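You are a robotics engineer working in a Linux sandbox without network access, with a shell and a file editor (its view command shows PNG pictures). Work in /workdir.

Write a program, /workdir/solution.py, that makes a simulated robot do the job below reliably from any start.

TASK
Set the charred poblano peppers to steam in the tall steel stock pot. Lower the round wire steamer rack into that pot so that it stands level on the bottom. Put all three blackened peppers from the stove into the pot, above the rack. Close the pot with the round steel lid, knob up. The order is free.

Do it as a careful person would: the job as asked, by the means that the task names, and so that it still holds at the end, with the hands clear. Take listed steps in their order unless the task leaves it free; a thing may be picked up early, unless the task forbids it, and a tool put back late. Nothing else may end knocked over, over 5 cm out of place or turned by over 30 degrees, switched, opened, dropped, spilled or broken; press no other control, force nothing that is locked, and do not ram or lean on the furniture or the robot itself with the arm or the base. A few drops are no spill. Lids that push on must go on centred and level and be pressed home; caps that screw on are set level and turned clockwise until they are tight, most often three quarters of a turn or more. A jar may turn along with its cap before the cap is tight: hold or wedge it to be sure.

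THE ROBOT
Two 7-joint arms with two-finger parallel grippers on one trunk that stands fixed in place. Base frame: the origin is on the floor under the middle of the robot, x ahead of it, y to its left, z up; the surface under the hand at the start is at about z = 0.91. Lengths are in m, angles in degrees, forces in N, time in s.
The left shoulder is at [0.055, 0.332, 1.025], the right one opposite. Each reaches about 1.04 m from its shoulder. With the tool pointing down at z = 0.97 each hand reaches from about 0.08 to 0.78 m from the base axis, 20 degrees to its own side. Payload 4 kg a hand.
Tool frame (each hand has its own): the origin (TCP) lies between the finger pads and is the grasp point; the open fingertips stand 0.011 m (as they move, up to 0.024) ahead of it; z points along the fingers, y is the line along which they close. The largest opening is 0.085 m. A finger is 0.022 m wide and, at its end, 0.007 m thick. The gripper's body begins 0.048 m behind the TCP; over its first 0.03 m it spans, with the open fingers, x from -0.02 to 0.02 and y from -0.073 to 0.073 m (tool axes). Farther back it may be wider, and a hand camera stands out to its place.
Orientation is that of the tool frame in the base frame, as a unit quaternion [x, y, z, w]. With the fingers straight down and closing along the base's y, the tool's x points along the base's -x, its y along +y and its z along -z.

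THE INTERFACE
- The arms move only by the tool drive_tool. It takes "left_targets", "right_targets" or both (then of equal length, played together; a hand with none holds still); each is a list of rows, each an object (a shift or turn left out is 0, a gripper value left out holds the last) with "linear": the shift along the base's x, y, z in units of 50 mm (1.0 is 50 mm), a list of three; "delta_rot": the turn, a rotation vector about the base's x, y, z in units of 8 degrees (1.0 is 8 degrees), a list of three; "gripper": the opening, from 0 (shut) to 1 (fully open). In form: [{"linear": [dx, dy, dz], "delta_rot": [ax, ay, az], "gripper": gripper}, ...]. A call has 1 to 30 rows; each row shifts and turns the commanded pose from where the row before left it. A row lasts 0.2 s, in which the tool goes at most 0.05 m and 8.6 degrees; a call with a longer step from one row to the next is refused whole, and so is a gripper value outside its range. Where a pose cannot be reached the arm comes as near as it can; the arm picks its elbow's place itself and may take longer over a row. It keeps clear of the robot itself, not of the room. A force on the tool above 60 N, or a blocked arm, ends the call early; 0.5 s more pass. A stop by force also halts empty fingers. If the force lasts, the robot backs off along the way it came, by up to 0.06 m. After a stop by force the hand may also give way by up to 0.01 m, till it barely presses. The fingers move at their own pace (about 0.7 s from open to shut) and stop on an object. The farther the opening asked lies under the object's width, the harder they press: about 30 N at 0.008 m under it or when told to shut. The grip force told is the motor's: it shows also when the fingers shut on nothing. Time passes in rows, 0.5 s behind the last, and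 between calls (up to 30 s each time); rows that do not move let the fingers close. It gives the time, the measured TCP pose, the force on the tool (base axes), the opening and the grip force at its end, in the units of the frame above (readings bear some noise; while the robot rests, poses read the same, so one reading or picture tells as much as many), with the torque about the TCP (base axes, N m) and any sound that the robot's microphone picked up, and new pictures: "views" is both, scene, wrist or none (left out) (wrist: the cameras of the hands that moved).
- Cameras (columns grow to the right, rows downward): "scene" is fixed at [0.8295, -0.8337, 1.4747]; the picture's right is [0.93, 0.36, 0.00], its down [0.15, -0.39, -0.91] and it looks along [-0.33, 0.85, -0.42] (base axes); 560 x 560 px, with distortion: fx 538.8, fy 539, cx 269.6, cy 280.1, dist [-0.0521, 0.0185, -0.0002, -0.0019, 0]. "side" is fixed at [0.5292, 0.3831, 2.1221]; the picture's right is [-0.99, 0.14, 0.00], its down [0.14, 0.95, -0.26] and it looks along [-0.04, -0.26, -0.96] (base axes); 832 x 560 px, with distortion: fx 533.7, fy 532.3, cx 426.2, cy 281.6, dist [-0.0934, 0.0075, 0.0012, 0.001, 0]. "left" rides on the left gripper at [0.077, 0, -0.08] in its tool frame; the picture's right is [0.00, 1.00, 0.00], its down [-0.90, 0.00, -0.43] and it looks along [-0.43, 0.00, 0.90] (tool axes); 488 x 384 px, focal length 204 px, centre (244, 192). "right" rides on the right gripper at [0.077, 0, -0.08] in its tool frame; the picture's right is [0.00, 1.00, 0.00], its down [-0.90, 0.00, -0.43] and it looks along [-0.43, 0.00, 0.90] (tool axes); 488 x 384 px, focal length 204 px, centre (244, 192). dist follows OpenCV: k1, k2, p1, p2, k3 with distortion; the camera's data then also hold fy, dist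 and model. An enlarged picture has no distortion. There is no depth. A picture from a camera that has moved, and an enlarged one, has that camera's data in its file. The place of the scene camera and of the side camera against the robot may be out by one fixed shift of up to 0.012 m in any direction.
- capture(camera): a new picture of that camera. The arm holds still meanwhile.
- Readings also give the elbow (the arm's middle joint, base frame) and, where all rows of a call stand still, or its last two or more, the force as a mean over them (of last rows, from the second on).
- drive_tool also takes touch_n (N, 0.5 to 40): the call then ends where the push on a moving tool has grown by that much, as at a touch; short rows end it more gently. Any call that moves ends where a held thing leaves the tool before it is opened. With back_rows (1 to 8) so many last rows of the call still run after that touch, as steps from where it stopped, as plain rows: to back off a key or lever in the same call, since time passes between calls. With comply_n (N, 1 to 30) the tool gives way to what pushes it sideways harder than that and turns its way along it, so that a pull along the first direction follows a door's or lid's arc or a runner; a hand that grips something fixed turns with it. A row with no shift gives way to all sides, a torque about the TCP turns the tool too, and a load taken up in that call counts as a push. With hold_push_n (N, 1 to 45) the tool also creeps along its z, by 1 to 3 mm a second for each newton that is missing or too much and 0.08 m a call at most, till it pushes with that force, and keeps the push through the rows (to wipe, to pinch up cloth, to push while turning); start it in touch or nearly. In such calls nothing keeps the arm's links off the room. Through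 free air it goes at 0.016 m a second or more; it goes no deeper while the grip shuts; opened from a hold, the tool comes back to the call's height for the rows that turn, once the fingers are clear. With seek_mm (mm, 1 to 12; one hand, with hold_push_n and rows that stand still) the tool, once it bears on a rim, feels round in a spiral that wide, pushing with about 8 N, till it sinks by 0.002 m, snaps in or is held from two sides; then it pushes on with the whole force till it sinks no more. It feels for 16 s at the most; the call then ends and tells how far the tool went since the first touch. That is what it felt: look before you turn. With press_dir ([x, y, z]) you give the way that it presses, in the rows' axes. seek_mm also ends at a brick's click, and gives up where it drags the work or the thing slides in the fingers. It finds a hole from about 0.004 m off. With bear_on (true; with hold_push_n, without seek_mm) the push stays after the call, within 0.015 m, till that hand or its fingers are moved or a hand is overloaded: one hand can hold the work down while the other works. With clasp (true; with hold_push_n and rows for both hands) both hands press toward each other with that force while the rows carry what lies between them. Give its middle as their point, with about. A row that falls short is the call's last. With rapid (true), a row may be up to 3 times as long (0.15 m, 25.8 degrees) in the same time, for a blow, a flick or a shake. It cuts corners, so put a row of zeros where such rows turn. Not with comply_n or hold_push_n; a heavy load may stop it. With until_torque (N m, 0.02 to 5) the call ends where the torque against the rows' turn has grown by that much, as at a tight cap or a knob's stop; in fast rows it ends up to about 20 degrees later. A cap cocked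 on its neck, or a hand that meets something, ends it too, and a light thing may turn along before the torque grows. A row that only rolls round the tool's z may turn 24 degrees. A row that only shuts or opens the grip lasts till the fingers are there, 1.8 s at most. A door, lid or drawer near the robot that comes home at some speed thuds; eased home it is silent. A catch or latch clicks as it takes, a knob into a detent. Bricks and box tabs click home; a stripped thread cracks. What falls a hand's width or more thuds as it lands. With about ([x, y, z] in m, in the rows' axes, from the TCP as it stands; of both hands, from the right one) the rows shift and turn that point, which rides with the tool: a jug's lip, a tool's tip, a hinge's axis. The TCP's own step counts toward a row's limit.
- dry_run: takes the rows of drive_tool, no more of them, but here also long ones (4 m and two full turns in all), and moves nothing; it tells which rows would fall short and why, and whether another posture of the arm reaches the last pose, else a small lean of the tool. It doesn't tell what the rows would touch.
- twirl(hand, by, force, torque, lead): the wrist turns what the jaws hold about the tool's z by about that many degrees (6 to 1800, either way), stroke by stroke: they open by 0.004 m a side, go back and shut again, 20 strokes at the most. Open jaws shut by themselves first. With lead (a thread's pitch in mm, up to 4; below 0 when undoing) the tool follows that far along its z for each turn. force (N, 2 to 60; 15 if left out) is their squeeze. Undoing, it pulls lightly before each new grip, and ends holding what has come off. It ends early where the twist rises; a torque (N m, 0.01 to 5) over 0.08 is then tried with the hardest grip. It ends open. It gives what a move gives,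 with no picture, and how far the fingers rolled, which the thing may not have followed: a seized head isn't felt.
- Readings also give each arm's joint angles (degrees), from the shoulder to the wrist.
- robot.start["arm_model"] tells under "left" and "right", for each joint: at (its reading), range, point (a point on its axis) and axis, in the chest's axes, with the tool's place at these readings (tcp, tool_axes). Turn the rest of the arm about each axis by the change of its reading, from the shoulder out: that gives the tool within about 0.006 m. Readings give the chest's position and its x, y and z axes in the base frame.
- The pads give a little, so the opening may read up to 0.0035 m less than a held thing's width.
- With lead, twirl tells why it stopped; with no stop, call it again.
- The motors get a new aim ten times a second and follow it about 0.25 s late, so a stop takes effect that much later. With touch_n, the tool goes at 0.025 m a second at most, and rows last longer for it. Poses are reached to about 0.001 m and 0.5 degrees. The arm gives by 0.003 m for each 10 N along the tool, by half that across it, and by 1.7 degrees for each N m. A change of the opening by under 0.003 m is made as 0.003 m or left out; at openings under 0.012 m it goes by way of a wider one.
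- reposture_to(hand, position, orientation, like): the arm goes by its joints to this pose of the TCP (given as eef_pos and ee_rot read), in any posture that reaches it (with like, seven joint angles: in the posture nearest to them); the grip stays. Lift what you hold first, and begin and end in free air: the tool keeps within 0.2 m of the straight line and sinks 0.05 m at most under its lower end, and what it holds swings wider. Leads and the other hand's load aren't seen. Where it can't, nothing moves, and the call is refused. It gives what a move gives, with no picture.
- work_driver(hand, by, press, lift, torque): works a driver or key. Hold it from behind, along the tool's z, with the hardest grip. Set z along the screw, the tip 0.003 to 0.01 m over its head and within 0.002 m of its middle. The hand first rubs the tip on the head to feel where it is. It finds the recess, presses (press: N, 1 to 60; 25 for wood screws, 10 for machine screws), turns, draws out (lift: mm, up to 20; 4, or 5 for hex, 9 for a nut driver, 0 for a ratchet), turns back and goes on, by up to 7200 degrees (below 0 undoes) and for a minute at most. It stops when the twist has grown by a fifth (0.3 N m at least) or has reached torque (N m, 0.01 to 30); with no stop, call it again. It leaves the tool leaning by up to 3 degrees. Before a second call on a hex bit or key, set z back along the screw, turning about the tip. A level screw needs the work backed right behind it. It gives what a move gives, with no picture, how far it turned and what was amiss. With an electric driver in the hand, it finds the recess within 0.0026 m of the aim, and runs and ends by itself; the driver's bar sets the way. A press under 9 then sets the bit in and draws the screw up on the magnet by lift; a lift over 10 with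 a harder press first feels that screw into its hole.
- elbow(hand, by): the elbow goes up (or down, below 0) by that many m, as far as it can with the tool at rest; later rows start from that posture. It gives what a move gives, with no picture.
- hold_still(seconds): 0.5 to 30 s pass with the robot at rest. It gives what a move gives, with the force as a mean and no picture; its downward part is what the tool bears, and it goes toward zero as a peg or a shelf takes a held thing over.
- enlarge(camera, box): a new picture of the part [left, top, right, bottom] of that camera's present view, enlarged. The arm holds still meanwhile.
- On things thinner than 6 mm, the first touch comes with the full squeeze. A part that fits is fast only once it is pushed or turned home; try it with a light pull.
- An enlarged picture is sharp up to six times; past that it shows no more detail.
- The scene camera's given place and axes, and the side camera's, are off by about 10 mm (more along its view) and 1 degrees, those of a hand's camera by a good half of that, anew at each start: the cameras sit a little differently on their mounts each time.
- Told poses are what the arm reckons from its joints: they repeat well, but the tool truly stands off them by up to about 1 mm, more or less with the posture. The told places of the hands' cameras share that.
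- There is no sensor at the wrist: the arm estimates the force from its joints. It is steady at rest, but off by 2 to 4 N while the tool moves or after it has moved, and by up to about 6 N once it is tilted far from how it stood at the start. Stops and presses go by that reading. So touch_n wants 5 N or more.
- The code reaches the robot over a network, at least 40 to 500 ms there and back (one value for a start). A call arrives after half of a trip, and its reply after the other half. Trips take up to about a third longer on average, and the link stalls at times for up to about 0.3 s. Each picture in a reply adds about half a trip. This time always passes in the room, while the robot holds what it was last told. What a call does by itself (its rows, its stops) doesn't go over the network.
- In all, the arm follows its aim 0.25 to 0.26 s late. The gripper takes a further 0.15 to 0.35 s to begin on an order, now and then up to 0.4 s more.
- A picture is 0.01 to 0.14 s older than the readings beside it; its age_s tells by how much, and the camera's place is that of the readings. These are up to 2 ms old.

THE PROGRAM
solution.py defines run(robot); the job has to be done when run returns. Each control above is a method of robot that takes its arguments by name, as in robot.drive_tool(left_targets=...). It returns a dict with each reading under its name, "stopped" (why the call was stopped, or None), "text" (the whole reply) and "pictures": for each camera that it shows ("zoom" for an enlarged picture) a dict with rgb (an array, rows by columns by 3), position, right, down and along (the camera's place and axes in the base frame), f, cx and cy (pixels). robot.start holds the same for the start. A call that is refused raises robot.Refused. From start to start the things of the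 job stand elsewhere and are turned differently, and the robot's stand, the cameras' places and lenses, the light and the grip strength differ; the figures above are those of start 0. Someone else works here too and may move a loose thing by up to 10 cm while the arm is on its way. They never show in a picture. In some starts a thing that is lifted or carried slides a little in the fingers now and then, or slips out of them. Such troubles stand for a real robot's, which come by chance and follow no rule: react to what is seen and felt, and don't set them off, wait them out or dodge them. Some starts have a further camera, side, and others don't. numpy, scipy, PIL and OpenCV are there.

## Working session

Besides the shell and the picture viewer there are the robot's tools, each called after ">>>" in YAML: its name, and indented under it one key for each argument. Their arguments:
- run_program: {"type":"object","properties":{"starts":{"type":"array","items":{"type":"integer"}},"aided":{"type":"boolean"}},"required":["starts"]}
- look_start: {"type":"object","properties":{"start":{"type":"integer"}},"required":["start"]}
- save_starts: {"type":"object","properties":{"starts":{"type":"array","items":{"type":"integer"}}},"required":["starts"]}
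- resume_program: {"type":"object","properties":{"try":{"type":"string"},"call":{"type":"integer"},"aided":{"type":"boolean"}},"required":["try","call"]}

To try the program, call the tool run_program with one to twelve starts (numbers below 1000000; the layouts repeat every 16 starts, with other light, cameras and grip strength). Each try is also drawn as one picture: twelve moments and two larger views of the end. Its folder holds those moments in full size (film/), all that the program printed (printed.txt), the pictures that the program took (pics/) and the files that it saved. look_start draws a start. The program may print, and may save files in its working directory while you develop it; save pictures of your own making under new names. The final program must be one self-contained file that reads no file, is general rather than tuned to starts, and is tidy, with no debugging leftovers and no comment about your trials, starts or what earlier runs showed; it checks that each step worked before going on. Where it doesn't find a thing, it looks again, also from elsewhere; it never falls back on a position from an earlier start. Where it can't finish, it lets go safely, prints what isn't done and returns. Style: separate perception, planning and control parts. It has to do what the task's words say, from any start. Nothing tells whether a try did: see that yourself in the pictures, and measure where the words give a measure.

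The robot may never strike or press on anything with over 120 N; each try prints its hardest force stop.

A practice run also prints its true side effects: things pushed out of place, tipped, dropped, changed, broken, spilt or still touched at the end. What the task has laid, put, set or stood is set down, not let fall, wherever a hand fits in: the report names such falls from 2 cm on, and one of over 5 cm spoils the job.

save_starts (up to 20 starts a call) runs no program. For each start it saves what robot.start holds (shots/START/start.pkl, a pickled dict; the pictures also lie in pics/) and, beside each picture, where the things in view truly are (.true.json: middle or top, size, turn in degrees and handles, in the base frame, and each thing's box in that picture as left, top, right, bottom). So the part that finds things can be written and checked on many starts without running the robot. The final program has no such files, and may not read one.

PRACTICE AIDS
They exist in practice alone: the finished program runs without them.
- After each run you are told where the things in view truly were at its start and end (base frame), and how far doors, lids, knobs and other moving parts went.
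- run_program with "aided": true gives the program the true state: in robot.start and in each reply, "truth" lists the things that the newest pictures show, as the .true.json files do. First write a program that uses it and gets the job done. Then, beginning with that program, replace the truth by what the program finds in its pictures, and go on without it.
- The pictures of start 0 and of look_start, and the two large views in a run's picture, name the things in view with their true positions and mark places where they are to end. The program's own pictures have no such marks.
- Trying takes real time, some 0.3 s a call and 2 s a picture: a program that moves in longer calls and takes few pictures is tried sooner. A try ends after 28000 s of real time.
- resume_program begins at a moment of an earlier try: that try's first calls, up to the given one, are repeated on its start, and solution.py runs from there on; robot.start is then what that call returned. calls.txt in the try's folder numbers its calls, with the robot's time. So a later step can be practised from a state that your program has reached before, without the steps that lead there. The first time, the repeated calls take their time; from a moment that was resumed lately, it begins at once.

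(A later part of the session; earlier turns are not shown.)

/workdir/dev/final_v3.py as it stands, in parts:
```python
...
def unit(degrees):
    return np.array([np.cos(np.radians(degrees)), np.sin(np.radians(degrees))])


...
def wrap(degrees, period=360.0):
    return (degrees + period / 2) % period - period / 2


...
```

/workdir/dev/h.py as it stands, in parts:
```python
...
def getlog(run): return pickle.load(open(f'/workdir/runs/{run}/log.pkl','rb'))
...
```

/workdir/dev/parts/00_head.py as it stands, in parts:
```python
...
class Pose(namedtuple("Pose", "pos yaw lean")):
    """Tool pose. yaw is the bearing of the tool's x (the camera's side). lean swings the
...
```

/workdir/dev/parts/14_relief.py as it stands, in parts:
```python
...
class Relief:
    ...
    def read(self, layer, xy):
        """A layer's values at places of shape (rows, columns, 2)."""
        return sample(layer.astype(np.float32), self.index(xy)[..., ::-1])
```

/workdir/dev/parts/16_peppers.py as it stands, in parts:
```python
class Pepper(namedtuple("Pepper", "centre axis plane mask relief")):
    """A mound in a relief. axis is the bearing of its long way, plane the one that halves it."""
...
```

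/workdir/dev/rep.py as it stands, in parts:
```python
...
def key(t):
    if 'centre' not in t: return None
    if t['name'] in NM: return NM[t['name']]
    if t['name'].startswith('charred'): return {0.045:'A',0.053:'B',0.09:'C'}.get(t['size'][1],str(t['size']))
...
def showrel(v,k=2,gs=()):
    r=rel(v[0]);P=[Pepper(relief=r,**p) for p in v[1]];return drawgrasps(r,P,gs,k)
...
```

```bash
cd /workdir; python - <<'E'
import cv2, numpy as np
d='runs/049_start3007/pics/'
im=cv2.imread(d+'288_right.png'); im=(255*(im/255.)**0.7).astype(np.uint8)
cv2.imwrite('/tmp/a.png',im)
E
cat dev/parts/16_peppers.py | sed -n 1,200p | grep -n "class Pepper" -A45; cat dev/parts/21_hand.py | head -50
```

```text
3:class Pepper(namedtuple("Pepper", "centre axis plane mask relief")):
4-    """A mound in a relief. axis is the bearing of its long way, plane the one that halves it."""
5-
6-    def level(self, places):
7-        return self.plane[0] + (places - self.centre) @ self.plane[1:]
8-
9-    @property
10-    def underside(self):
11-        """Points of the hidden side, taken to mirror the side that is seen."""
12-        cells = np.argwhere(self.mask[::5, ::5]) * 5
13-        places = self.relief.place(cells)
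14-        rise = np.clip(self.relief.height[tuple(cells.T)] - self.level(places), 0, 0.019)
15-        return np.column_stack([places, self.level(places) - rise])
16-
17-
18-def disc(diameter):
19-    cells = int(diameter / Relief.CELL) // 2 * 2 + 1
20-    return cv2.getStructuringElement(cv2.MORPH_ELLIPSE, (cells, cells))
21-
22-
23-def split_mounds(body, floor):
24-    """Labels of the mounds above floor that a crease parts from each other."""
25-    (xx, xy), (_, yy) = (np.gradient(slope, Relief.CELL) for slope in np.gradient(blur(body, 2), Relief.CELL))
26-    hollowness = (xx + yy) / 2 + np.hypot((xx - yy) / 2, xy)
27-    bulging = ((hollowness < 60) & (body > floor)).astype(np.uint8)
28-    labels, count = ndimage.label(cv2.morphologyEx(bulging, cv2.MORPH_OPEN, disc(0.014)))
29-    gap, nearest = ndimage.distance_transform_edt(labels == 0, return_indices=True)
30-    return np.where((gap * Relief.CELL < 0.012) & (body > floor), labels[tuple(nearest)], 0), count
31-
32-
33-def find_peppers(relief):
34-    """The dark, smooth mounds of a pepper's size. Bars and stems are too thin to count."""
35-    body = blur(cv2.morphologyEx(relief.height, cv2.MORPH_OPEN, disc(0.018)), 1.5)
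36-    labels, count = split_mounds(body, GRATE_TOP - 0.01)
37-    peppers = []
38-    for label in range(1, count + 1):
39-        foot = min(body[labels == label].max() - 0.027, GRATE_TOP + 0.01)
40-        mask = ((labels == label) & (body > foot - 0.005) & (relief.height > foot)).astype(np.uint8)
41-        mask = cv2.morphologyEx(mask, cv2.MORPH_OPEN, disc(0.018)) > 0
42-        if not 0.0012 < mask.sum() * Relief.CELL ** 2 < 0.016:
43-            continue
44-        shade = np.median(relief.rgb[mask].mean(axis=1)) / relief.brightness
45-        roughness = np.mean(np.abs(relief.height - body)[mask])
46-        if not 0.15 < shade < 0.85 or roughness > 0.007:
47-            continue
48-        places, bulk = relief.place(np.argwhere(mask)), np.sqrt(ndimage.distance_transform_edt(mask)[mask])


def hand_hull(opening):
    """Points on the outside of fingers, linkage, cameras and wrist, in the tool frame."""
    finger, linkage = opening / 2 + 0.013, 0.064 + 0.009 * opening / FULL_OPENING
    blocks = [((-0.011, 0.011), (-finger, finger), (-0.03, fingertip_lead(opening))),
              ((-0.02, 0.02), (-linkage, linkage), (-0.095, -0.03)),
              ((0.065, 0.103), (-0.015, 0.015), (-0.116, -0.08)),
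              ((0.0, 0.076), (-0.045, 0.045), (-0.167, -0.14)),
              ((-0.056, 0.0), (-0.02, 0.02), (-0.122, -0.085))]
    wrist = [ring(0.039, z, 10)[:, 0] for z in np.arange(-0.24, -0.09, 0.02)]
    return np.vstack([lattice(x, y, np.linspace(*z, 4)) for x, y, z in blocks] + wrist)


def room_inside(pot, points):
    """The least distance to the pot's wall of points (..., n, 3) that are down in the pot."""
    room = POT_INNER - np.linalg.norm(points[..., :2] - pot.pos[:2], axis=-1)
    return np.min(room + 4 * np.maximum(points[..., 2] - RIM_Z - 0.005, 0), axis=-1)


def room_outside(pot, points):
    """The least distance of points beside the pot to its wall and handles."""
    return np.min(np.linalg.norm(points[:, :2] - pot.pos[:2], axis=1) - POT_HANDLES
                  + 4 * np.maximum(points[:, 2] - RIM_Z, 0))


def shortfall(value, wanted, scale):
    """The cost of a value that lies under what is wanted."""
    return (np.maximum(wanted - value, 0) / scale) ** 2


def both_ways(reach, pos, axis):
    """The yaws along an axis that the wrist can take."""
    heading = reach.heading(pos)
    turns = (wrap(axis - heading), wrap(axis + 180 - heading))
    return [heading + turn for turn in turns if abs(turn) < 125]


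def pose_for(held, pos, yaw):
    """The tool pose at a yaw that sets a held round thing level, its middle at pos."""
    level = Pose.from_axes(np.zeros(3), held.axes.T, 0)
    pose = Pose(np.zeros(3), yaw, level.lean)
    return pose.to(pos - pose.carry(held.pos))
```

View /tmp/a.png

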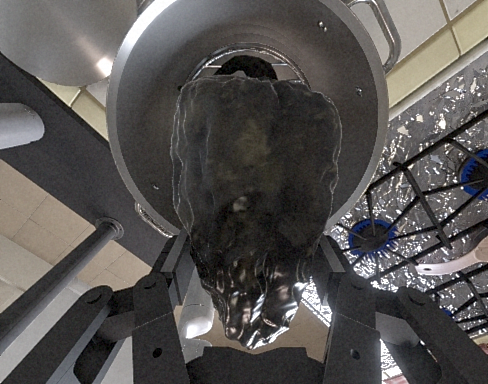

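>>> resume_program:
  try: "049_start3007"
  call: 249
  aided: true

```text
start 3007: the program ran to its end; ended at 418 s after 7 calls; force stops 0; side effects: chile was dropped, not set down; charred poblano pepper was let fall 18 cm into its place; picture: runs/051_start3007/film.png
truly, at the start (base frame, m): steamer rack middle [0.73, 0.17, 0.931], turned -90.0 degrees; tamale pot top [0.5, -0.03, 0.917], turned 0.0 degrees; charred poblano pepper middle [0.551, -0.347, 0.968], turned 70.0 degrees; tamale pot middle [0.5, -0.03, 1.008], turned 0.0 degrees; charred poblano pepper middle [0.613, -0.315, 0.964], turned 73.0 degrees; charred poblano pepper middle [0.585, -0.434, 0.972], turned -144.0 degrees; tamale pot lid middle [0.412, 0.285, 0.942], turned 130.0 degrees; burner cap middle [0.55, -0.375, 0.93], turned -90.0 degrees; left rear burner knob middle [0.314, -0.355, 0.832], turned to 128.0 degrees (shut 0.0, open 170.0); left front burner knob middle [0.314, -0.245, 0.832], turned to 128.0 degrees (shut 0.0, open 170.0); burner grate middle [0.665, -0.375, 0.93], turned -90.0 degrees; oven dial middle [0.314, -0.55, 0.832], turned to 0.0 degrees (shut 0.0, open 270.0); tongs middle [0.407, 0.672, 0.927], turned 0.0 degrees
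truly, at the end (base frame, m): steamer rack middle [0.499, -0.03, 0.936], turned -39.0 degrees; charred poblano pepper middle [0.453, -0.048, 0.973], turned -14.0 degrees; tamale pot middle [0.5, -0.03, 1.008], turned 0.0 degrees; charred poblano pepper middle [0.487, 0.013, 0.974], turned -66.0 degrees; charred poblano pepper middle [0.562, -0.057, 0.99], turned 68.0 degrees; tamale pot lid middle [0.412, 0.285, 0.942], turned 130.0 degrees; tongs middle [0.407, 0.672, 0.927], turned 0.0 degrees; burner cap middle [0.55, -0.375, 0.93], turned -90.0 degrees; raw poblano pepper middle [0.705, 0.589, 0.942], turned -170.0 degrees; burner grate middle [0.665, -0.375, 0.93], turned -90.0 degrees; left front burner knob middle [0.314, -0.245, 0.832], turned to 128.0 degrees (shut 0.0, open 170.0); top drawer middle [0.528, 0.065, 0.78], slid to 0.0 (shut 0.0, open 0.475); raw poblano pepper middle [0.689, 0.642, 0.941], turned 11.0 degrees; dinner plate middle [0.695, 0.615, 0.924], turned -90.0 degrees
truly, parts that move: left rear burner knob turns from 0 (shut) to 170 (open) degrees: 128 at the start, 128 to 128 on the way, 128 at the end; left front burner knob turns from 0 (shut) to 170 (open) degrees: 128 at the start, 128 to 128 on the way, 128 at the end; oven dial turns from 0 (shut) to 270 (open) degrees: 0 at the start, 0 to 0 on the way, 0 at the end; top drawer slides from 0 (shut) to 475 (open) mm: 0 at the start, 0 to 0 on the way, 0 at the end
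403.2 [0.4827, -0.0762, 1.1991] [0.911, 0.412, 0.002, -0.001] 0.0608 0.1 [([0.562, -0.057, 0.99], 68.0, 64)]
407.9 [0.4826, -0.0763, 1.1989] [0.911, 0.412, 0.001, -0.002] 0.0608 0.3 [([0.562, -0.057, 0.99], 68.0, 64)]
412.7 [0.4826, -0.0764, 1.1989] [0.911, 0.412, 0.001, -0.002] 0.0608 0.2 [([0.562, -0.057, 0.99], 68.0, 64)]
417.4 [0.4826, -0.0764, 1.1989] [0.911, 0.412, 0.001, -0.002] 0.0608 0.0 [([0.562, -0.057, 0.99], 68.0, 64)]
```

```bash
cd /workdir; cat > dev/carry.py <<'E'
import numpy as np
from scipy.spatial.transform import Rotation as R
def run(robot):
    def show(r):
        t = [t for t in robot.capture(camera='right')['truth'] if t['name'].startswith('charred') and t['size'][1] > 0.08]
        loc = [(np.round((np.array(x['centre']) - r['right_eef_pos']) * 1000).tolist(), x['yaw'], x['tilt']) for x in t]
        print(r['clock'], round(r['right_eef_pos'][1], 3), r['right_gripper_width'], r['right_grasp_force'], loc, r['stopped'] or '')
        return r['right_grasp_force'] > 3
    show(robot.start)
    for k in range(14):
        n = 8
        s = np.linspace(0, 1, n + 1); s = s * s * (3 - 2 * s)
        d = (0.1 if k % 2 == 0 else -0.1)
        if not show(robot.drive_tool(right_targets=[{"linear": [0, d * x / 0.05, 0]} for x in np.diff(s)])): break
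E
cp dev/carry.py solution.py
```

```text
(no output)
```

>>> resume_program:
  try: "049_start3007"
  call: 248
  aided: true

```text
start 3007: the program ran to its end; ended at 430 s after 29 calls; force stops 0; side effects: chile is still touched; picture: runs/052_start3007/film.png
truly, at the start (base frame, m): steamer rack middle [0.73, 0.17, 0.931], turned -90.0 degrees; tamale pot top [0.5, -0.03, 0.917], turned 0.0 degrees; charred poblano pepper middle [0.551, -0.347, 0.968], turned 70.0 degrees; tamale pot middle [0.5, -0.03, 1.008], turned 0.0 degrees; charred poblano pepper middle [0.613, -0.315, 0.964], turned 73.0 degrees; charred poblano pepper middle [0.585, -0.434, 0.972], turned -144.0 degrees; tamale pot lid middle [0.412, 0.285, 0.942], turned 130.0 degrees; burner cap middle [0.55, -0.375, 0.93], turned -90.0 degrees; left rear burner knob middle [0.314, -0.355, 0.832], turned to 128.0 degrees (shut 0.0, open 170.0); left front burner knob middle [0.314, -0.245, 0.832], turned to 128.0 degrees (shut 0.0, open 170.0); burner grate middle [0.665, -0.375, 0.93], turned -90.0 degrees; oven dial middle [0.314, -0.55, 0.832], turned to 0.0 degrees (shut 0.0, open 270.0); tongs middle [0.407, 0.672, 0.927], turned 0.0 degrees
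truly, at the end (base frame, m): steamer rack middle [0.5, -0.03, 0.936], turned -39.0 degrees; charred poblano pepper middle [0.455, -0.045, 0.973], turned -17.0 degrees; tamale pot middle [0.5, -0.03, 1.008], turned 0.0 degrees; charred poblano pepper middle [0.487, 0.013, 0.974], turned -66.0 degrees; charred poblano pepper middle [0.587, -0.433, 1.199], turned -145.0 degrees; tamale pot lid middle [0.412, 0.285, 0.942], turned 130.0 degrees; burner cap middle [0.55, -0.375, 0.93], turned -90.0 degrees; burner grate middle [0.665, -0.375, 0.93], turned -90.0 degrees; spoon rest middle [0.703, -0.558, 0.924], turned -1.0 degrees; burner cap middle [0.78, -0.375, 0.93], turned -90.0 degrees; tongs middle [0.407, 0.672, 0.927], turned 0.0 degrees; burner cap middle [0.55, -0.725, 0.93], turned -90.0 degrees; burner grate middle [0.665, -0.725, 0.93], turned -90.0 degrees; raw poblano pepper middle [0.705, 0.589, 0.942], turned -170.0 degrees; burner cap middle [0.78, -0.725, 0.93], turned -90.0 degrees; raw poblano pepper middle [0.689, 0.642, 0.941], turned 11.0 degrees
truly, parts that move: left rear burner knob turns from 0 (shut) to 170 (open) degrees: 128 at the start, 128 to 128 on the way, 128 at the end; left front burner knob turns from 0 (shut) to 170 (open) degrees: 128 at the start, 128 to 128 on the way, 128 at the end; oven dial turns from 0 (shut) to 270 (open) degrees: 0 at the start, 0 to 0 on the way, 0 at the end
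396.7 -0.452 0.068 26.4 [([26.0, 19.0, 3.0], -144.0, 1)] 
399.1 -0.352 0.068 26.1 [([26.0, 18.0, 2.0], -144.0, 1)] 
401.4 -0.453 0.068 26.1 [([26.0, 19.0, 3.0], -144.0, 1)] 
403.7 -0.352 0.068 26.2 [([26.0, 18.0, 2.0], -144.0, 1)] 
406.1 -0.452 0.068 25.9 [([26.0, 18.0, 2.0], -144.0, 1)] 
408.4 -0.351 0.068 25.3 [([26.0, 18.0, 2.0], -144.0, 1)] 
410.7 -0.452 0.068 25.9 [([26.0, 18.0, 3.0], -144.0, 1)] 
413.1 -0.352 0.068 26.3 [([26.0, 18.0, 2.0], -144.0, 1)] 
415.4 -0.453 0.068 25.7 [([26.0, 19.0, 3.0], -144.0, 1)] 
417.8 -0.352 0.068 26.9 [([26.0, 18.0, 2.0], -144.0, 1)] 
420.1 -0.453 0.068 26.4 [([26.0, 19.0, 2.0], -144.0, 1)] 
422.4 -0.352 0.0672 17.5 [([29.0, 20.0, 0.0], -145.0, 5)] 
424.8 -0.452 0.0672 17.7 [([29.0, 20.0, 0.0], -145.0, 5)] 
427.1 -0.352 0.0672 17.9 [([29.0, 20.0, 1.0], -145.0, 5)] 
429.5 -0.453 0.0672 17.4 [([29.0, 20.0, 1.0], -145.0, 6)]
```

```bash
cd /workdir; cp dev/final_v3.py solution.py; cd dev; cat h.py | head -40; cat > t30.py <<'E'
from rep import *
def cases(prefixes):
    for p in prefixes:
        for d in sorted(glob.glob('../runs/'+p+'*')):
            try: log=getlog(d.split('/')[-1])
            except Exception: continue
            last=None;truth=None
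            for i,e in enumerate(log):
                if e.get('note')=='close': last=e['v']
                if 'reply' in e and e['reply'].get('truth'):
                    t=[t for t in e['reply']['truth'] if key(t)=='C']
                    if t: truth=t[0]
                if e.get('note')=='pinch' and e['v'][0]['width']>0.066:
                    g=e['v'][0]
                    w=[x['v'] for x in log[i:] if x.get('note')=='width']
                    yield d.split('/')[-1],last,g,truth,w[0] if w else None
if __name__=='__main__':
    for name,last,g,t,w in cases(sys.argv[1:]):
        ax=unit(t['yaw']);d=g['pose']['pos'][:2]-np.array(t['centre'][:2])
        print(name,'along %.0f across %.0f dz %.0f dyaw %.0f width %.0f open %.0f real %.1f cost %.1f'%(1e3*d@ax,1e3*(ax[0]*d[1]-ax[1]*d[0]),1e3*(g['pose']['pos'][2]-t['centre'][2]),wrap(g['pose']['yaw']-t['yaw'],180),1e3*g['width'],1e3*g['opening'],1e3*w[0],g['cost']))
E
python t30.py 043 018
```

```text
import sys,glob,os,time
sys.path.insert(0,'/workdir/dev')
from util import *
for f in sorted(glob.glob('/workdir/dev/parts/*.py')): exec(compile(open(f).read(),f,'exec'))
def getlog(run): return pickle.load(open(f'/workdir/runs/{run}/log.pkl','rb'))
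def pic(e):
    p=dict(e['pic']); p['rgb']=cv2.imdecode(p['png'],cv2.IMREAD_UNCHANGED); return p
def view(e,mount=np.zeros(6)): return View(pic(e),e['width'][e['kw']['camera']],mount)
def shots(log,tag=None,cam=None): return [e for e in log if 'pic' in e and (tag is None or e['tag']==tag) and (cam is None or e['kw'].get('camera')==cam)]
def tr(e,name): return [t for t in e['reply']['truth'] if t['name']==name and 'centre' in t]
def gam(a,g=0.7): return (255*(np.clip(a,0,255)/255)**g).astype(np.uint8)
def col(h,lo=0.895,hi=1.02): return cv2.applyColorMap(np.clip((h-lo)/(hi-lo)*255,0,255).astype(np.uint8),cv2.COLORMAP_TURBO)[...,::-1].copy()
def up(a): return np.ascontiguousarray(a[::-1,::-1])
def drawgrasps(r,peps,gs,k=3):
    im=cv2.resize(up(gam(r.rgb,0.5)),None,fx=k,fy=k);n=len(r.height)
    hm=cv2.resize(up(col(r.height)),None,fx=k,fy=k,interpolation=cv2.INTER_NEAREST)
    px=lambda xy:((n-0.5-r.index(xy))[...,::-1]*k).astype(np.int32)
    for I in (im,hm):
        for p in peps:
            cs,_=cv2.findContours(cv2.resize(up(p.mask.astype(np.uint8)),None,fx=k,fy=k,interpolation=cv2.INTER_NEAREST),cv2.RETR_EXTERNAL,cv2.CHAIN_APPROX_NONE)
            cv2.drawContours(I,cs,-1,(255,255,255),1);cv2.circle(I,tuple(px(p.centre).tolist()),3,(255,255,255),-1)
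        for g in gs:
            for s in(-1,1):
                q=np.array([g.pose.pos[:2]+a*unit(g.pose.yaw)+s*b*unit(g.pose.yaw+90) for a,b in((-.011,g.opening/2),(.011,g.opening/2),(.011,g.opening/2+.013),(-.011,g.opening/2+.013))])
                cv2.polylines(I,[px(q)],True,(255,0,255),1)
    return im,hm
043_start2010 along 30 across 0 dz -3 dyaw -1 width 73 open 85 real 69.1 cost 5.4
043_start2011 along 28 across -1 dz -5 dyaw 2 width 78 open 84 real 70.7 cost 5.8
043_start2011 along 13 across -2 dz 2 dyaw -13 width 77 open 85 real 69.5 cost 1.7
043_start33 along 30 across -0 dz -2 dyaw -1 width 75 open 85 real 69.1 cost 5.9
043_start36 along 20 across 3 dz -3 dyaw 8 width 79 open 85 real 74.9 cost 4.8
043_start41 along 29 across -0 dz -4 dyaw -2 width 76 open 84 real 70.4 cost 5.9
043_start43 along 30 across -5 dz -2 dyaw -7 width 77 open 85 real 68.9 cost 6.0
043_start44 along 29 across -1 dz -2 dyaw -1 width 77 open 85 real 70.4 cost 6.0
043_start46 along 23 across 4 dz -5 dyaw 13 width 78 open 84 real 73.3 cost 5.9
043_start48 along 22 across 4 dz -5 dyaw 8 width 79 open 85 real 73.9 cost 5.8
043_start49 along 29 across -0 dz -5 dyaw -2 width 78 open 84 real 70.4 cost 6.6
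043_start51 along 23 across 4 dz -4 dyaw 9 width 79 open 85 real 73.3 cost 5.9
043_start56 along 21 across 3 dz -5 dyaw 9 width 78 open 84 real 74.5 cost 5.8
018_start36 along 20 across 4 dz -2 dyaw 12 width 78 open 84 real 74.9 cost 5.1
018_start45 along 29 across -1 dz -4 dyaw -1 width 75 open 85 real 70.1 cost 5.9
018_start47 along 32 across 3 dz -3 dyaw -0 width 74 open 84 real 67.9 cost 6.0
018_start48 along 22 across 4 dz -5 dyaw 8 width 79 open 85 real 73.7 cost 5.4
018_start49 along 29 across -1 dz -4 dyaw -2 width 77 open 85 real 68.3 cost 6.1
018_start50 along 33 across 0 dz -3 dyaw -2 width 73 open 85 real 68.0 cost 6.5
018_start51 along 29 across -1 dz -2 dyaw -1 width 78 open 84 real 69.8 cost 6.3
018_start52 along 30 across 1 dz -1 dyaw -1 width 73 open 85 real 68.0 cost 6.1
018_start53 along 21 across 1 dz -3 dyaw 8 width 79 open 85 real 73.5 cost 5.8
018_start54 along 25 across 2 dz -2 dyaw 3 width 77 open 85 real 72.9 cost 6.1
```

```bash
cd /workdir/dev; cat > t31.py <<'E'
from t30 import *
C=[c for c in cases(['043_start44','043_start46','043_start36'])]
ims=[]
for name,last,g,t,w in C:
    G=Grasp(g['cost'],Pose(g['pose']['pos'],g['pose']['yaw']),g['opening'],g['width'])
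    a,b=showrel(last,3,[G]); n=len(a); s=slice(n//2-200,n//2+200)
    ims.append(np.vstack([a[s,s],b[s,s]]))
    r=rel(last[0]);P=[Pepper(relief=r,**p) for p in last[1]][0]
    ax=t['yaw'];c=np.array(t['centre'][:2])
    print(name,'centre along %.0f'%(1e3*(P.centre-c)@unit(ax)),'axis',wrap(P.axis-ax,180).round(0),'plane',P.plane.round(3))
    across=np.arange(-0.07,0.07,0.001);out=[]
    for al in np.arange(-0.05,0.071,0.01):
        pl=c+al*unit(ax)+across[:,None]*unit(ax+90)
        h=r.read(r.height,pl);own=r.read(P.mask,pl)>0.5
        if own.any(): out.append('%.0f:[%.0f %.0f]=%.0f h%.0f'%(al*1e3,1e3*across[own].min(),1e3*across[own].max(),own.sum(),1e3*(h[own].max()-0.95)))
    print('  ',' '.join(out))
cv2.imwrite('/tmp/a.png',np.hstack(ims)[...,::-1])
E
python t31.py
```

```text
043_start44 centre along -4 axis 4.0 plane [ 0.972  0.05  -0.022]Traceback (most recent call last):
  File "/workdir/dev/t31.py", line 14, in <module>
    h=r.read(r.height,pl);own=r.read(P.mask,pl)>0.5
  File "/workdir/dev/parts/14_relief.py", line 63, in read
    return sample(layer.astype(np.float32), self.index(xy)[..., ::-1])
  File "/workdir/dev/parts/10_view.py", line 79, in sample
    return cv2.remap(image, pixels.astype(np.float32), None, cv2.INTER_LINEAR)
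           ~~~~~~~~~^^^^^^^^^^^^^^^^^^^^^^^^^^^^^^^^^^^^^^^^^^^^^^^^^^^^^^^^^^
cv2.error: OpenCV(4.12.0) /io/opencv/modules/imgproc/src/imgwarp.cpp:1821: error: (-215:Assertion failed) ((map1.type() == CV_32FC2 || map1.type() == CV_16SC2) && map2.empty()) || (map1.type() == CV_32FC1 && map2.type() == CV_32FC1) in function 'remap'
```

View /tmp/a.png

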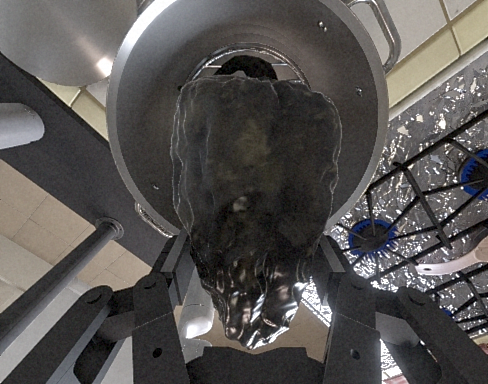

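```bash
cd /workdir; ls; ls dev dev/parts; cat dev/parts/22_grasp.py
```

```text
__pycache__
dev
pics
runs
shots
solution.py
start0
dev:
brief.py
build.sh
carry.py
collect.py
dome.py
final.sh
final_v1.py
final_v2.py
final_v3.py
h.py
knob.png
lib0.py
lib1.py
lidtest.py
lift.py
mkdata.py
mounts.pkl
parts
parts_v1
parts_v2
parts_v3
probe.py
rec.py
reliefs.pkl
rep.py
scans.pkl
short.py
stress.py
t1.py
t10.py
t11.py
t12.py
t13.py
t14.py
t15.py
t16.py
t17.py
t18.py
t19.py
t2.py
t20.py
t21.py
t22.py
t23.py
t24.py
t25.py
t26.py
t27.py
t28.py
t29.py
t3.py
t30.py
t31.py
t4.py
t5.py
t6.py
t7.py
t8.py
t9.py
trep.py
trial.py
util.py

dev/parts:
00_head.py
10_view.py
12_outline.py
14_relief.py
16_peppers.py
20_reach.py
21_hand.py
22_grasp.py
24_plans.py
30_arm.py
38_scout.py
40_job.py


# ----------------------------------------------------------------------------------------------------
# Planning: pinches and landings
# ----------------------------------------------------------------------------------------------------

# opening is that on the way in, width that of the thing, spread how far to open to let it go.
Grasp = namedtuple("Grasp", "cost pose opening width spread", defaults=[0.012])


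def pinches_at(pepper, axis, offset):
    """The pinches across a pepper at an offset along the given axis from its middle."""
    relief = pepper.relief
    along, across = np.arange(-0.011, 0.0111, 0.001), np.arange(-0.08, 0.0801, 0.001)
    middle = pepper.centre + offset * unit(axis)
    places = middle + along[:, None, None] * unit(axis) + across[:, None] * unit(axis + 90)
    height, own = relief.read(relief.height, places), relief.read(pepper.mask, places) > 0.5
    if not own.any(axis=1).all():
        return
    ridge = np.nanpercentile(np.where(own, height, np.nan), 75, axis=1, keepdims=True)
    top = np.median(ridge)
    ideal = np.clip(top - pepper.level(places[own]).min() + 0.012, 0.031, 0.049)
    for depth in np.arange(ideal, 0.0185, -0.003):
        body = own & (height > ridge - max(depth - 0.015, 0.016))
        right, left = across[body.argmax(axis=1)], across[::-1][body[:, ::-1].argmax(axis=1)]
        width, centre = left.max() - right.min(), (left.max() + right.min()) / 2
        plays = np.arange(0.003, min(0.01, (FULL_OPENING - width) / 2) + 1e-4, 0.001)
        if len(plays) == 0:
            continue
        slopes = np.polyfit(along, np.column_stack([left, right]), 1)[0]
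        out = np.abs(across - centre) - width / 2 - plays[:, None, None]
        beside = height - np.interp(out, [0.007, 0.013, 0.014, 0.018], [0, 0.006, 0.02, 0.06])
        in_the_way = np.where(own, out > 0, out > -plays[:, None, None])
        fouled = np.sum(in_the_way * np.clip(beside - (top - depth), 0, 0.015), axis=2).mean(axis=1)
        costs = (fouled / 0.01 + ((ideal - depth) / 0.006) ** 2 + ((0.01 - plays) / 0.007) ** 2
                 + (offset / 0.016) ** 2 + (centre / 0.015) ** 2
                 + (np.sum(slopes) / 0.4) ** 2 + (np.diff(slopes)[0] / 0.6) ** 2)
        pos = at(middle + centre * unit(axis + 90), top - depth + fingertip_lead(width))
        yield Grasp(costs.min(), Pose(pos, axis), width + 2 * plays[costs.argmin()], width)


def pinches(pepper, failed):
    """The pinches on a pepper, best first. Those like a pose that has failed count as worse."""
    def likeness(pose):
        return sum(np.exp(-np.sum(((pose.pos - other.pos)[:2] / 0.012) ** 2)
                          - (wrap(pose.yaw - other.yaw, 180) / 15) ** 2) for other in failed)

    found = [grasp._replace(cost=grasp.cost + 2 * likeness(grasp.pose))
             for turn in range(-20, 21, 5) for offset in np.arange(-0.045, 0.0451, 0.003)
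             for grasp in pinches_at(pepper, pepper.axis + turn, offset)]
    return sorted(found, key=lambda grasp: grasp.cost)
```

```bash
cd /workdir; cat dev/t30.py; echo ------; cat dev/t31.py; echo -----; cat dev/build.sh dev/final.sh; diff solution.py dev/final_v3.py && echo same
```

```text
from rep import *
def cases(prefixes):
    for p in prefixes:
        for d in sorted(glob.glob('../runs/'+p+'*')):
            try: log=getlog(d.split('/')[-1])
            except Exception: continue
            last=None;truth=None
            for i,e in enumerate(log):
                if e.get('note')=='close': last=e['v']
                if 'reply' in e and e['reply'].get('truth'):
                    t=[t for t in e['reply']['truth'] if key(t)=='C']
                    if t: truth=t[0]
                if e.get('note')=='pinch' and e['v'][0]['width']>0.066:
                    g=e['v'][0]
                    w=[x['v'] for x in log[i:] if x.get('note')=='width']
                    yield d.split('/')[-1],last,g,truth,w[0] if w else None
if __name__=='__main__':
    for name,last,g,t,w in cases(sys.argv[1:]):
        ax=unit(t['yaw']);d=g['pose']['pos'][:2]-np.array(t['centre'][:2])
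        print(name,'along %.0f across %.0f dz %.0f dyaw %.0f width %.0f open %.0f real %.1f cost %.1f'%(1e3*d@ax,1e3*(ax[0]*d[1]-ax[1]*d[0]),1e3*(g['pose']['pos'][2]-t['centre'][2]),wrap(g['pose']['yaw']-t['yaw'],180),1e3*g['width'],1e3*g['opening'],1e3*w[0],g['cost']))
------
from t30 import *
C=[c for c in cases(['043_start44','043_start46','043_start36'])]
ims=[]
for name,last,g,t,w in C:
    G=Grasp(g['cost'],Pose(g['pose']['pos'],g['pose']['yaw']),g['opening'],g['width'])
    a,b=showrel(last,3,[G]); n=len(a); s=slice(n//2-200,n//2+200)
    ims.append(np.vstack([a[s,s],b[s,s]]))
    r=rel(last[0]);P=[Pepper(relief=r,**p) for p in last[1]][0]
    ax=t['yaw'];c=np.array(t['centre'][:2])
    print(name,'centre along %.0f'%(1e3*(P.centre-c)@unit(ax)),'axis',wrap(P.axis-ax,180).round(0),'plane',P.plane.round(3))
    across=np.arange(-0.07,0.07,0.001);out=[]
    for al in np.arange(-0.05,0.071,0.01):
        pl=c+al*unit(ax)+across[:,None]*unit(ax+90)
        h=r.read(r.height,pl);own=r.read(P.mask,pl)>0.5
        if own.any(): out.append('%.0f:[%.0f %.0f]=%.0f h%.0f'%(al*1e3,1e3*across[own].min(),1e3*across[own].max(),own.sum(),1e3*(h[own].max()-0.95)))
    print('  ',' '.join(out))
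cv2.imwrite('/tmp/a.png',np.hstack(ims)[...,::-1])
-----
#!/bin/sh
cd /workdir; cat dev/parts/*.py dev/rec.py > solution.py; python -m py_compile solution.py && wc -l solution.py
#!/bin/sh
cd /workdir; cat dev/parts/*.py | grep -v '^ *note(' > solution.py; python -m py_compile solution.py && wc -l solution.py
same
```

```bash
cd /workdir; cat dev/parts/00_head.py dev/parts/14_relief.py dev/parts/16_peppers.py
```

```text
"""Steam three charred peppers: rack into the stock pot, peppers on it, lid on top.

Perception turns pictures of the hand cameras into places and shapes, planning turns those into
tool poses, and control moves the arms and checks each step. Units: m, degrees and N.
"""
from collections import namedtuple

import cv2
import numpy as np
from scipy import ndimage, optimize
from scipy.spatial.transform import Rotation

# The hand and its camera, in the tool frame. The camera's axes are columns: right, down, along.
FULL_OPENING = 0.085
CAMERA_PLACE = np.array([0.077, 0.0, -0.08])
CAMERA_AXES = np.array([[0, -0.903, -0.4296], [1, 0, 0], [0, -0.4296, 0.903]])
CAMERA_PITCH = 25.4
PICTURE_SIZE, FOCAL = np.array([488, 384]), 203.9

# Heights in the kitchen, and the sizes of pot, rack and lid.
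WORKTOP = 0.912
GRATE_TOP = WORKTOP + 0.038
POT_FLOOR, RIM_Z = WORKTOP + 0.005, WORKTOP + 0.19
POT_INNER, POT_OUTER, POT_HANDLES = 0.1135, 0.1212, 0.156
RACK_RADIUS, RACK_HEIGHT, ROD_PITCH = 0.102, 0.037, 0.021
RACK_TOP = POT_FLOOR + RACK_HEIGHT + 0.001
LID_RADIUS, KNOB_RADIUS, KNOB_RISE = 0.1225, 0.0195, 0.044

CLEAR_Z, TRAVEL_Z = 1.14, 1.20  # where an empty and a loaded hand pass over the pot's rim
RACK_OPENING = 0.051            # puts the fingers in the gaps beside the rack's three middle rods
TOUCH = 6.0                     # the force that counts as a touch


# ----------------------------------------------------------------------------------------------------
# Geometry
# ----------------------------------------------------------------------------------------------------

class Trouble(Exception):
    """An attempt at a step has gone wrong."""


def unit(degrees):
    return np.array([np.cos(np.radians(degrees)), np.sin(np.radians(degrees))])


def bearing(vector):
    return np.degrees(np.arctan2(vector[1], vector[0]))


def wrap(degrees, period=360.0):
    return (degrees + period / 2) % period - period / 2


def limited(vector, length):
    """The vector, shortened to that length if it is longer."""
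    return vector * length / max(np.linalg.norm(vector), length)


def spin(degrees):
    return Rotation.from_euler("z", degrees, degrees=True).as_matrix()


def at(xy, z):
    return np.array([xy[0], xy[1], z], float)


def lattice(*coordinates):
    """All combinations of the coordinates, one to a row."""
    return np.stack(np.meshgrid(*coordinates), axis=-1).reshape(-1, len(coordinates))


class Pose(namedtuple("Pose", "pos yaw lean")):
    """Tool pose. yaw is the bearing of the tool's x (the camera's side). lean swings the
    fingers from straight down toward that bearing and toward its left, in degrees."""
    DOWN = np.diag([1.0, -1.0, -1.0])

    def __new__(cls, pos, yaw, lean=(0.0, 0.0)):
        return super().__new__(cls, np.array(pos, float), float(yaw), np.array(lean, float))

    @classmethod
    def from_axes(cls, pos, axes, near_yaw):
        z = axes[:, 2]
        tilt = np.arccos(np.clip(-z[2], -1, 1)) * z[:2] / max(np.hypot(*z[:2]), 1e-9)
        upright = Rotation.from_rotvec([-tilt[1], tilt[0], 0]).as_matrix() @ axes
        yaw = near_yaw + wrap(bearing(upright[:, 0]) - near_yaw)
        return cls(pos, yaw, spin(-yaw)[:2, :2] @ np.degrees(tilt))

    @property
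    def axes(self):
        swing = Rotation.from_rotvec([self.lean[1], -self.lean[0], 0], degrees=True)
        return spin(self.yaw) @ swing.as_matrix() @ self.DOWN

    def to(self, pos):
        return Pose(pos, self.yaw, self.lean)

    def at_height(self, z):
        return self.to(at(self.pos, z))

    def toward(self, other, share):
        return Pose(*(a + share * (b - a) for a, b in zip(self, other)))

    def carry(self, points):
        """Points of the tool frame in the base frame."""
        return points @ self.axes.T + self.pos

    def local(self, points):
        """Points of the base frame in the tool frame."""
        return (points - self.pos) @ self.axes

    def backed_off(self, distance):
        return self.to(self.pos - distance * self.axes[:, 2])


def fingertip_lead(opening):
    """How far the fingertips stand ahead of the TCP; the fingers swing on 57 mm links."""
    return np.sqrt(0.057 ** 2 - (opening / 2 - 0.0055) ** 2) - 0.0324


# ----------------------------------------------------------------------------------------------------
# Perception: peppers and the contents of the pot, by their relief
# ----------------------------------------------------------------------------------------------------

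def sweep(views, levels, window):
    """For each pixel of the first view, the level at which most other views look the same."""
    def mean(image):
        return cv2.blur(image, (window, window))

    layers = [np.dstack([view.texture(), blur(view.grey, 0.8), view.clear]) for view in views]
    guide = layers[0][..., 1]
    guide_mean = mean(guide)
    guide_spread = mean(guide ** 2) - guide_mean ** 2 + 0.008
    best, height = np.full(guide.shape, np.inf), np.zeros(guide.shape, np.float32)
    for z in levels:
        costs = []
        for view, layer in zip(views[1:], layers[1:]):
            other = warp(layer, np.linalg.inv(view.to_level(z)) @ views[0].to_level(z), guide.shape)
            gap = np.abs(other - layers[0])
            cost = np.minimum(gap[..., 0], 1.2) + 2 * np.minimum(gap[..., 1], 0.3)
            costs.append(blur(np.where(other[..., 2] > 0.99, cost, 0.9), 1.0))
        cost = np.sort(costs, axis=0)[:len(costs) * 2 // 3].mean(axis=0)
        slope = (mean(guide * cost) - guide_mean * mean(cost)) / guide_spread     # a guided filter
        cost = mean(slope) * guide + mean(mean(cost) - slope * guide_mean)
        height[cost < best] = z
        best = np.minimum(best, cost)
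    return cv2.medianBlur(height, 5)


class Relief:
    """Height and colour of what lies in a square round middle, indexed by x and y."""
    CELL = 0.0015

    def __init__(self, views, middle, half, levels):
        first = views[0]
        window = int(0.0037 * first.lens[0, 0] / (first.origin[2] - levels[len(levels) // 2])) * 2 + 1
        height = sweep(views, levels, max(window, 7))
        rows, columns = np.nonzero(first.clear)
        rays = first.rays(np.column_stack([columns, rows]).astype(float))
        z = height[rows, columns]
        points = first.origin + rays * ((z - first.origin[2]) / rays[:, 2])[:, None]
        self.corner, size = np.asarray(middle[:2]) - half, int(2 * half / self.CELL) + 1
        cells = np.rint(self.index(points[:, :2])).astype(int)
        order = [i for i in np.argsort(z) if 0 <= cells[i, 0] < size and 0 <= cells[i, 1] < size]
        self.height, self.rgb = np.zeros((size, size), np.float32), np.zeros((size, size, 3), np.float32)
        self.height[tuple(cells[order].T)] = z[order]
        self.rgb[tuple(cells[order].T)] = blur(first.rgb, 1)[rows, columns][order]
        gap, nearest = ndimage.distance_transform_edt(self.height == 0, return_indices=True)
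        self.rgb = self.rgb[tuple(nearest)]
        self.height = np.where(gap < 1.5, self.height[tuple(nearest)], levels[0]).astype(np.float32)
        self.brightness = np.median(first.rgb.mean(axis=2))

    def index(self, xy):
        return (xy - self.corner) / self.CELL

    def place(self, index):
        return self.corner + np.asarray(index) * self.CELL

    def read(self, layer, xy):
        """A layer's values at places of shape (rows, columns, 2)."""
        return sample(layer.astype(np.float32), self.index(xy)[..., ::-1])


class Pepper(namedtuple("Pepper", "centre axis plane mask relief")):
    """A mound in a relief. axis is the bearing of its long way, plane the one that halves it."""

    def level(self, places):
        return self.plane[0] + (places - self.centre) @ self.plane[1:]

    @property
    def underside(self):
        """Points of the hidden side, taken to mirror the side that is seen."""
        cells = np.argwhere(self.mask[::5, ::5]) * 5
        places = self.relief.place(cells)
        rise = np.clip(self.relief.height[tuple(cells.T)] - self.level(places), 0, 0.019)
        return np.column_stack([places, self.level(places) - rise])


def disc(diameter):
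    cells = int(diameter / Relief.CELL) // 2 * 2 + 1
    return cv2.getStructuringElement(cv2.MORPH_ELLIPSE, (cells, cells))


def split_mounds(body, floor):
    """Labels of the mounds above floor that a crease parts from each other."""
    (xx, xy), (_, yy) = (np.gradient(slope, Relief.CELL) for slope in np.gradient(blur(body, 2), Relief.CELL))
    hollowness = (xx + yy) / 2 + np.hypot((xx - yy) / 2, xy)
    bulging = ((hollowness < 60) & (body > floor)).astype(np.uint8)
    labels, count = ndimage.label(cv2.morphologyEx(bulging, cv2.MORPH_OPEN, disc(0.014)))
    gap, nearest = ndimage.distance_transform_edt(labels == 0, return_indices=True)
    return np.where((gap * Relief.CELL < 0.012) & (body > floor), labels[tuple(nearest)], 0), count


def find_peppers(relief):
    """The dark, smooth mounds of a pepper's size. Bars and stems are too thin to count."""
    body = blur(cv2.morphologyEx(relief.height, cv2.MORPH_OPEN, disc(0.018)), 1.5)
    labels, count = split_mounds(body, GRATE_TOP - 0.01)
    peppers = []
    for label in range(1, count + 1):
        foot = min(body[labels == label].max() - 0.027, GRATE_TOP + 0.01)
        mask = ((labels == label) & (body > foot - 0.005) & (relief.height > foot)).astype(np.uint8)
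        mask = cv2.morphologyEx(mask, cv2.MORPH_OPEN, disc(0.018)) > 0
        if not 0.0012 < mask.sum() * Relief.CELL ** 2 < 0.016:
            continue
        shade = np.median(relief.rgb[mask].mean(axis=1)) / relief.brightness
        roughness = np.mean(np.abs(relief.height - body)[mask])
        if not 0.15 < shade < 0.85 or roughness > 0.007:
            continue
        places, bulk = relief.place(np.argwhere(mask)), np.sqrt(ndimage.distance_transform_edt(mask)[mask])
        centre = np.average(places, axis=0, weights=bulk)
        axis = np.linalg.eigh(np.cov(places.T, aweights=bulk))[1][:, 1]
        plane = np.linalg.lstsq(np.insert(places - centre, 0, 1, axis=1), body[mask] - 0.009, rcond=None)[0]
        peppers.append(Pepper(centre, bearing(axis), plane, mask, relief))
    return peppers


def dark_share(view, pepper):
    """How much of the place where a pepper was found is dark in a new view."""
    cells = np.argwhere(cv2.erode(pepper.mask.astype(np.uint8), disc(0.008)))
    points = np.column_stack([pepper.relief.place(cells), pepper.relief.height[tuple(cells.T)]])
    light = view.rgb.mean(axis=2)
    dark = (light < 0.7 * np.percentile(light[view.clear > 0], 70)) * view.clear
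    return sample(dark, view.project(points[None])).sum() / max(sample(view.clear, view.project(points[None])).sum(), 1)


class Contents:
    """What lies in the pot: the ground that a pepper would land on, and the bulk above the rack."""

    def __init__(self, views, pot):
        for view in views:
            view.mask(pot.points(ring(POT_INNER)), 0.01, keep=True)
        self.pot, self.relief = pot, Relief(views, pot.pos, 0.135, np.arange(POT_FLOOR - 0.02, 1.05, 0.0025))
        cells = np.indices(self.relief.height.shape).transpose(1, 2, 0)
        within = np.linalg.norm(self.relief.place(cells) - pot.pos[:2], axis=-1) < POT_INNER - 0.006
        heap = cv2.morphologyEx(self.relief.height * within, cv2.MORPH_OPEN, disc(0.015))
        self.ground = cv2.dilate(heap, disc(0.012))
        self.bulk = np.sum(np.maximum(heap - RACK_TOP - 0.008, 0)) * Relief.CELL ** 2
```

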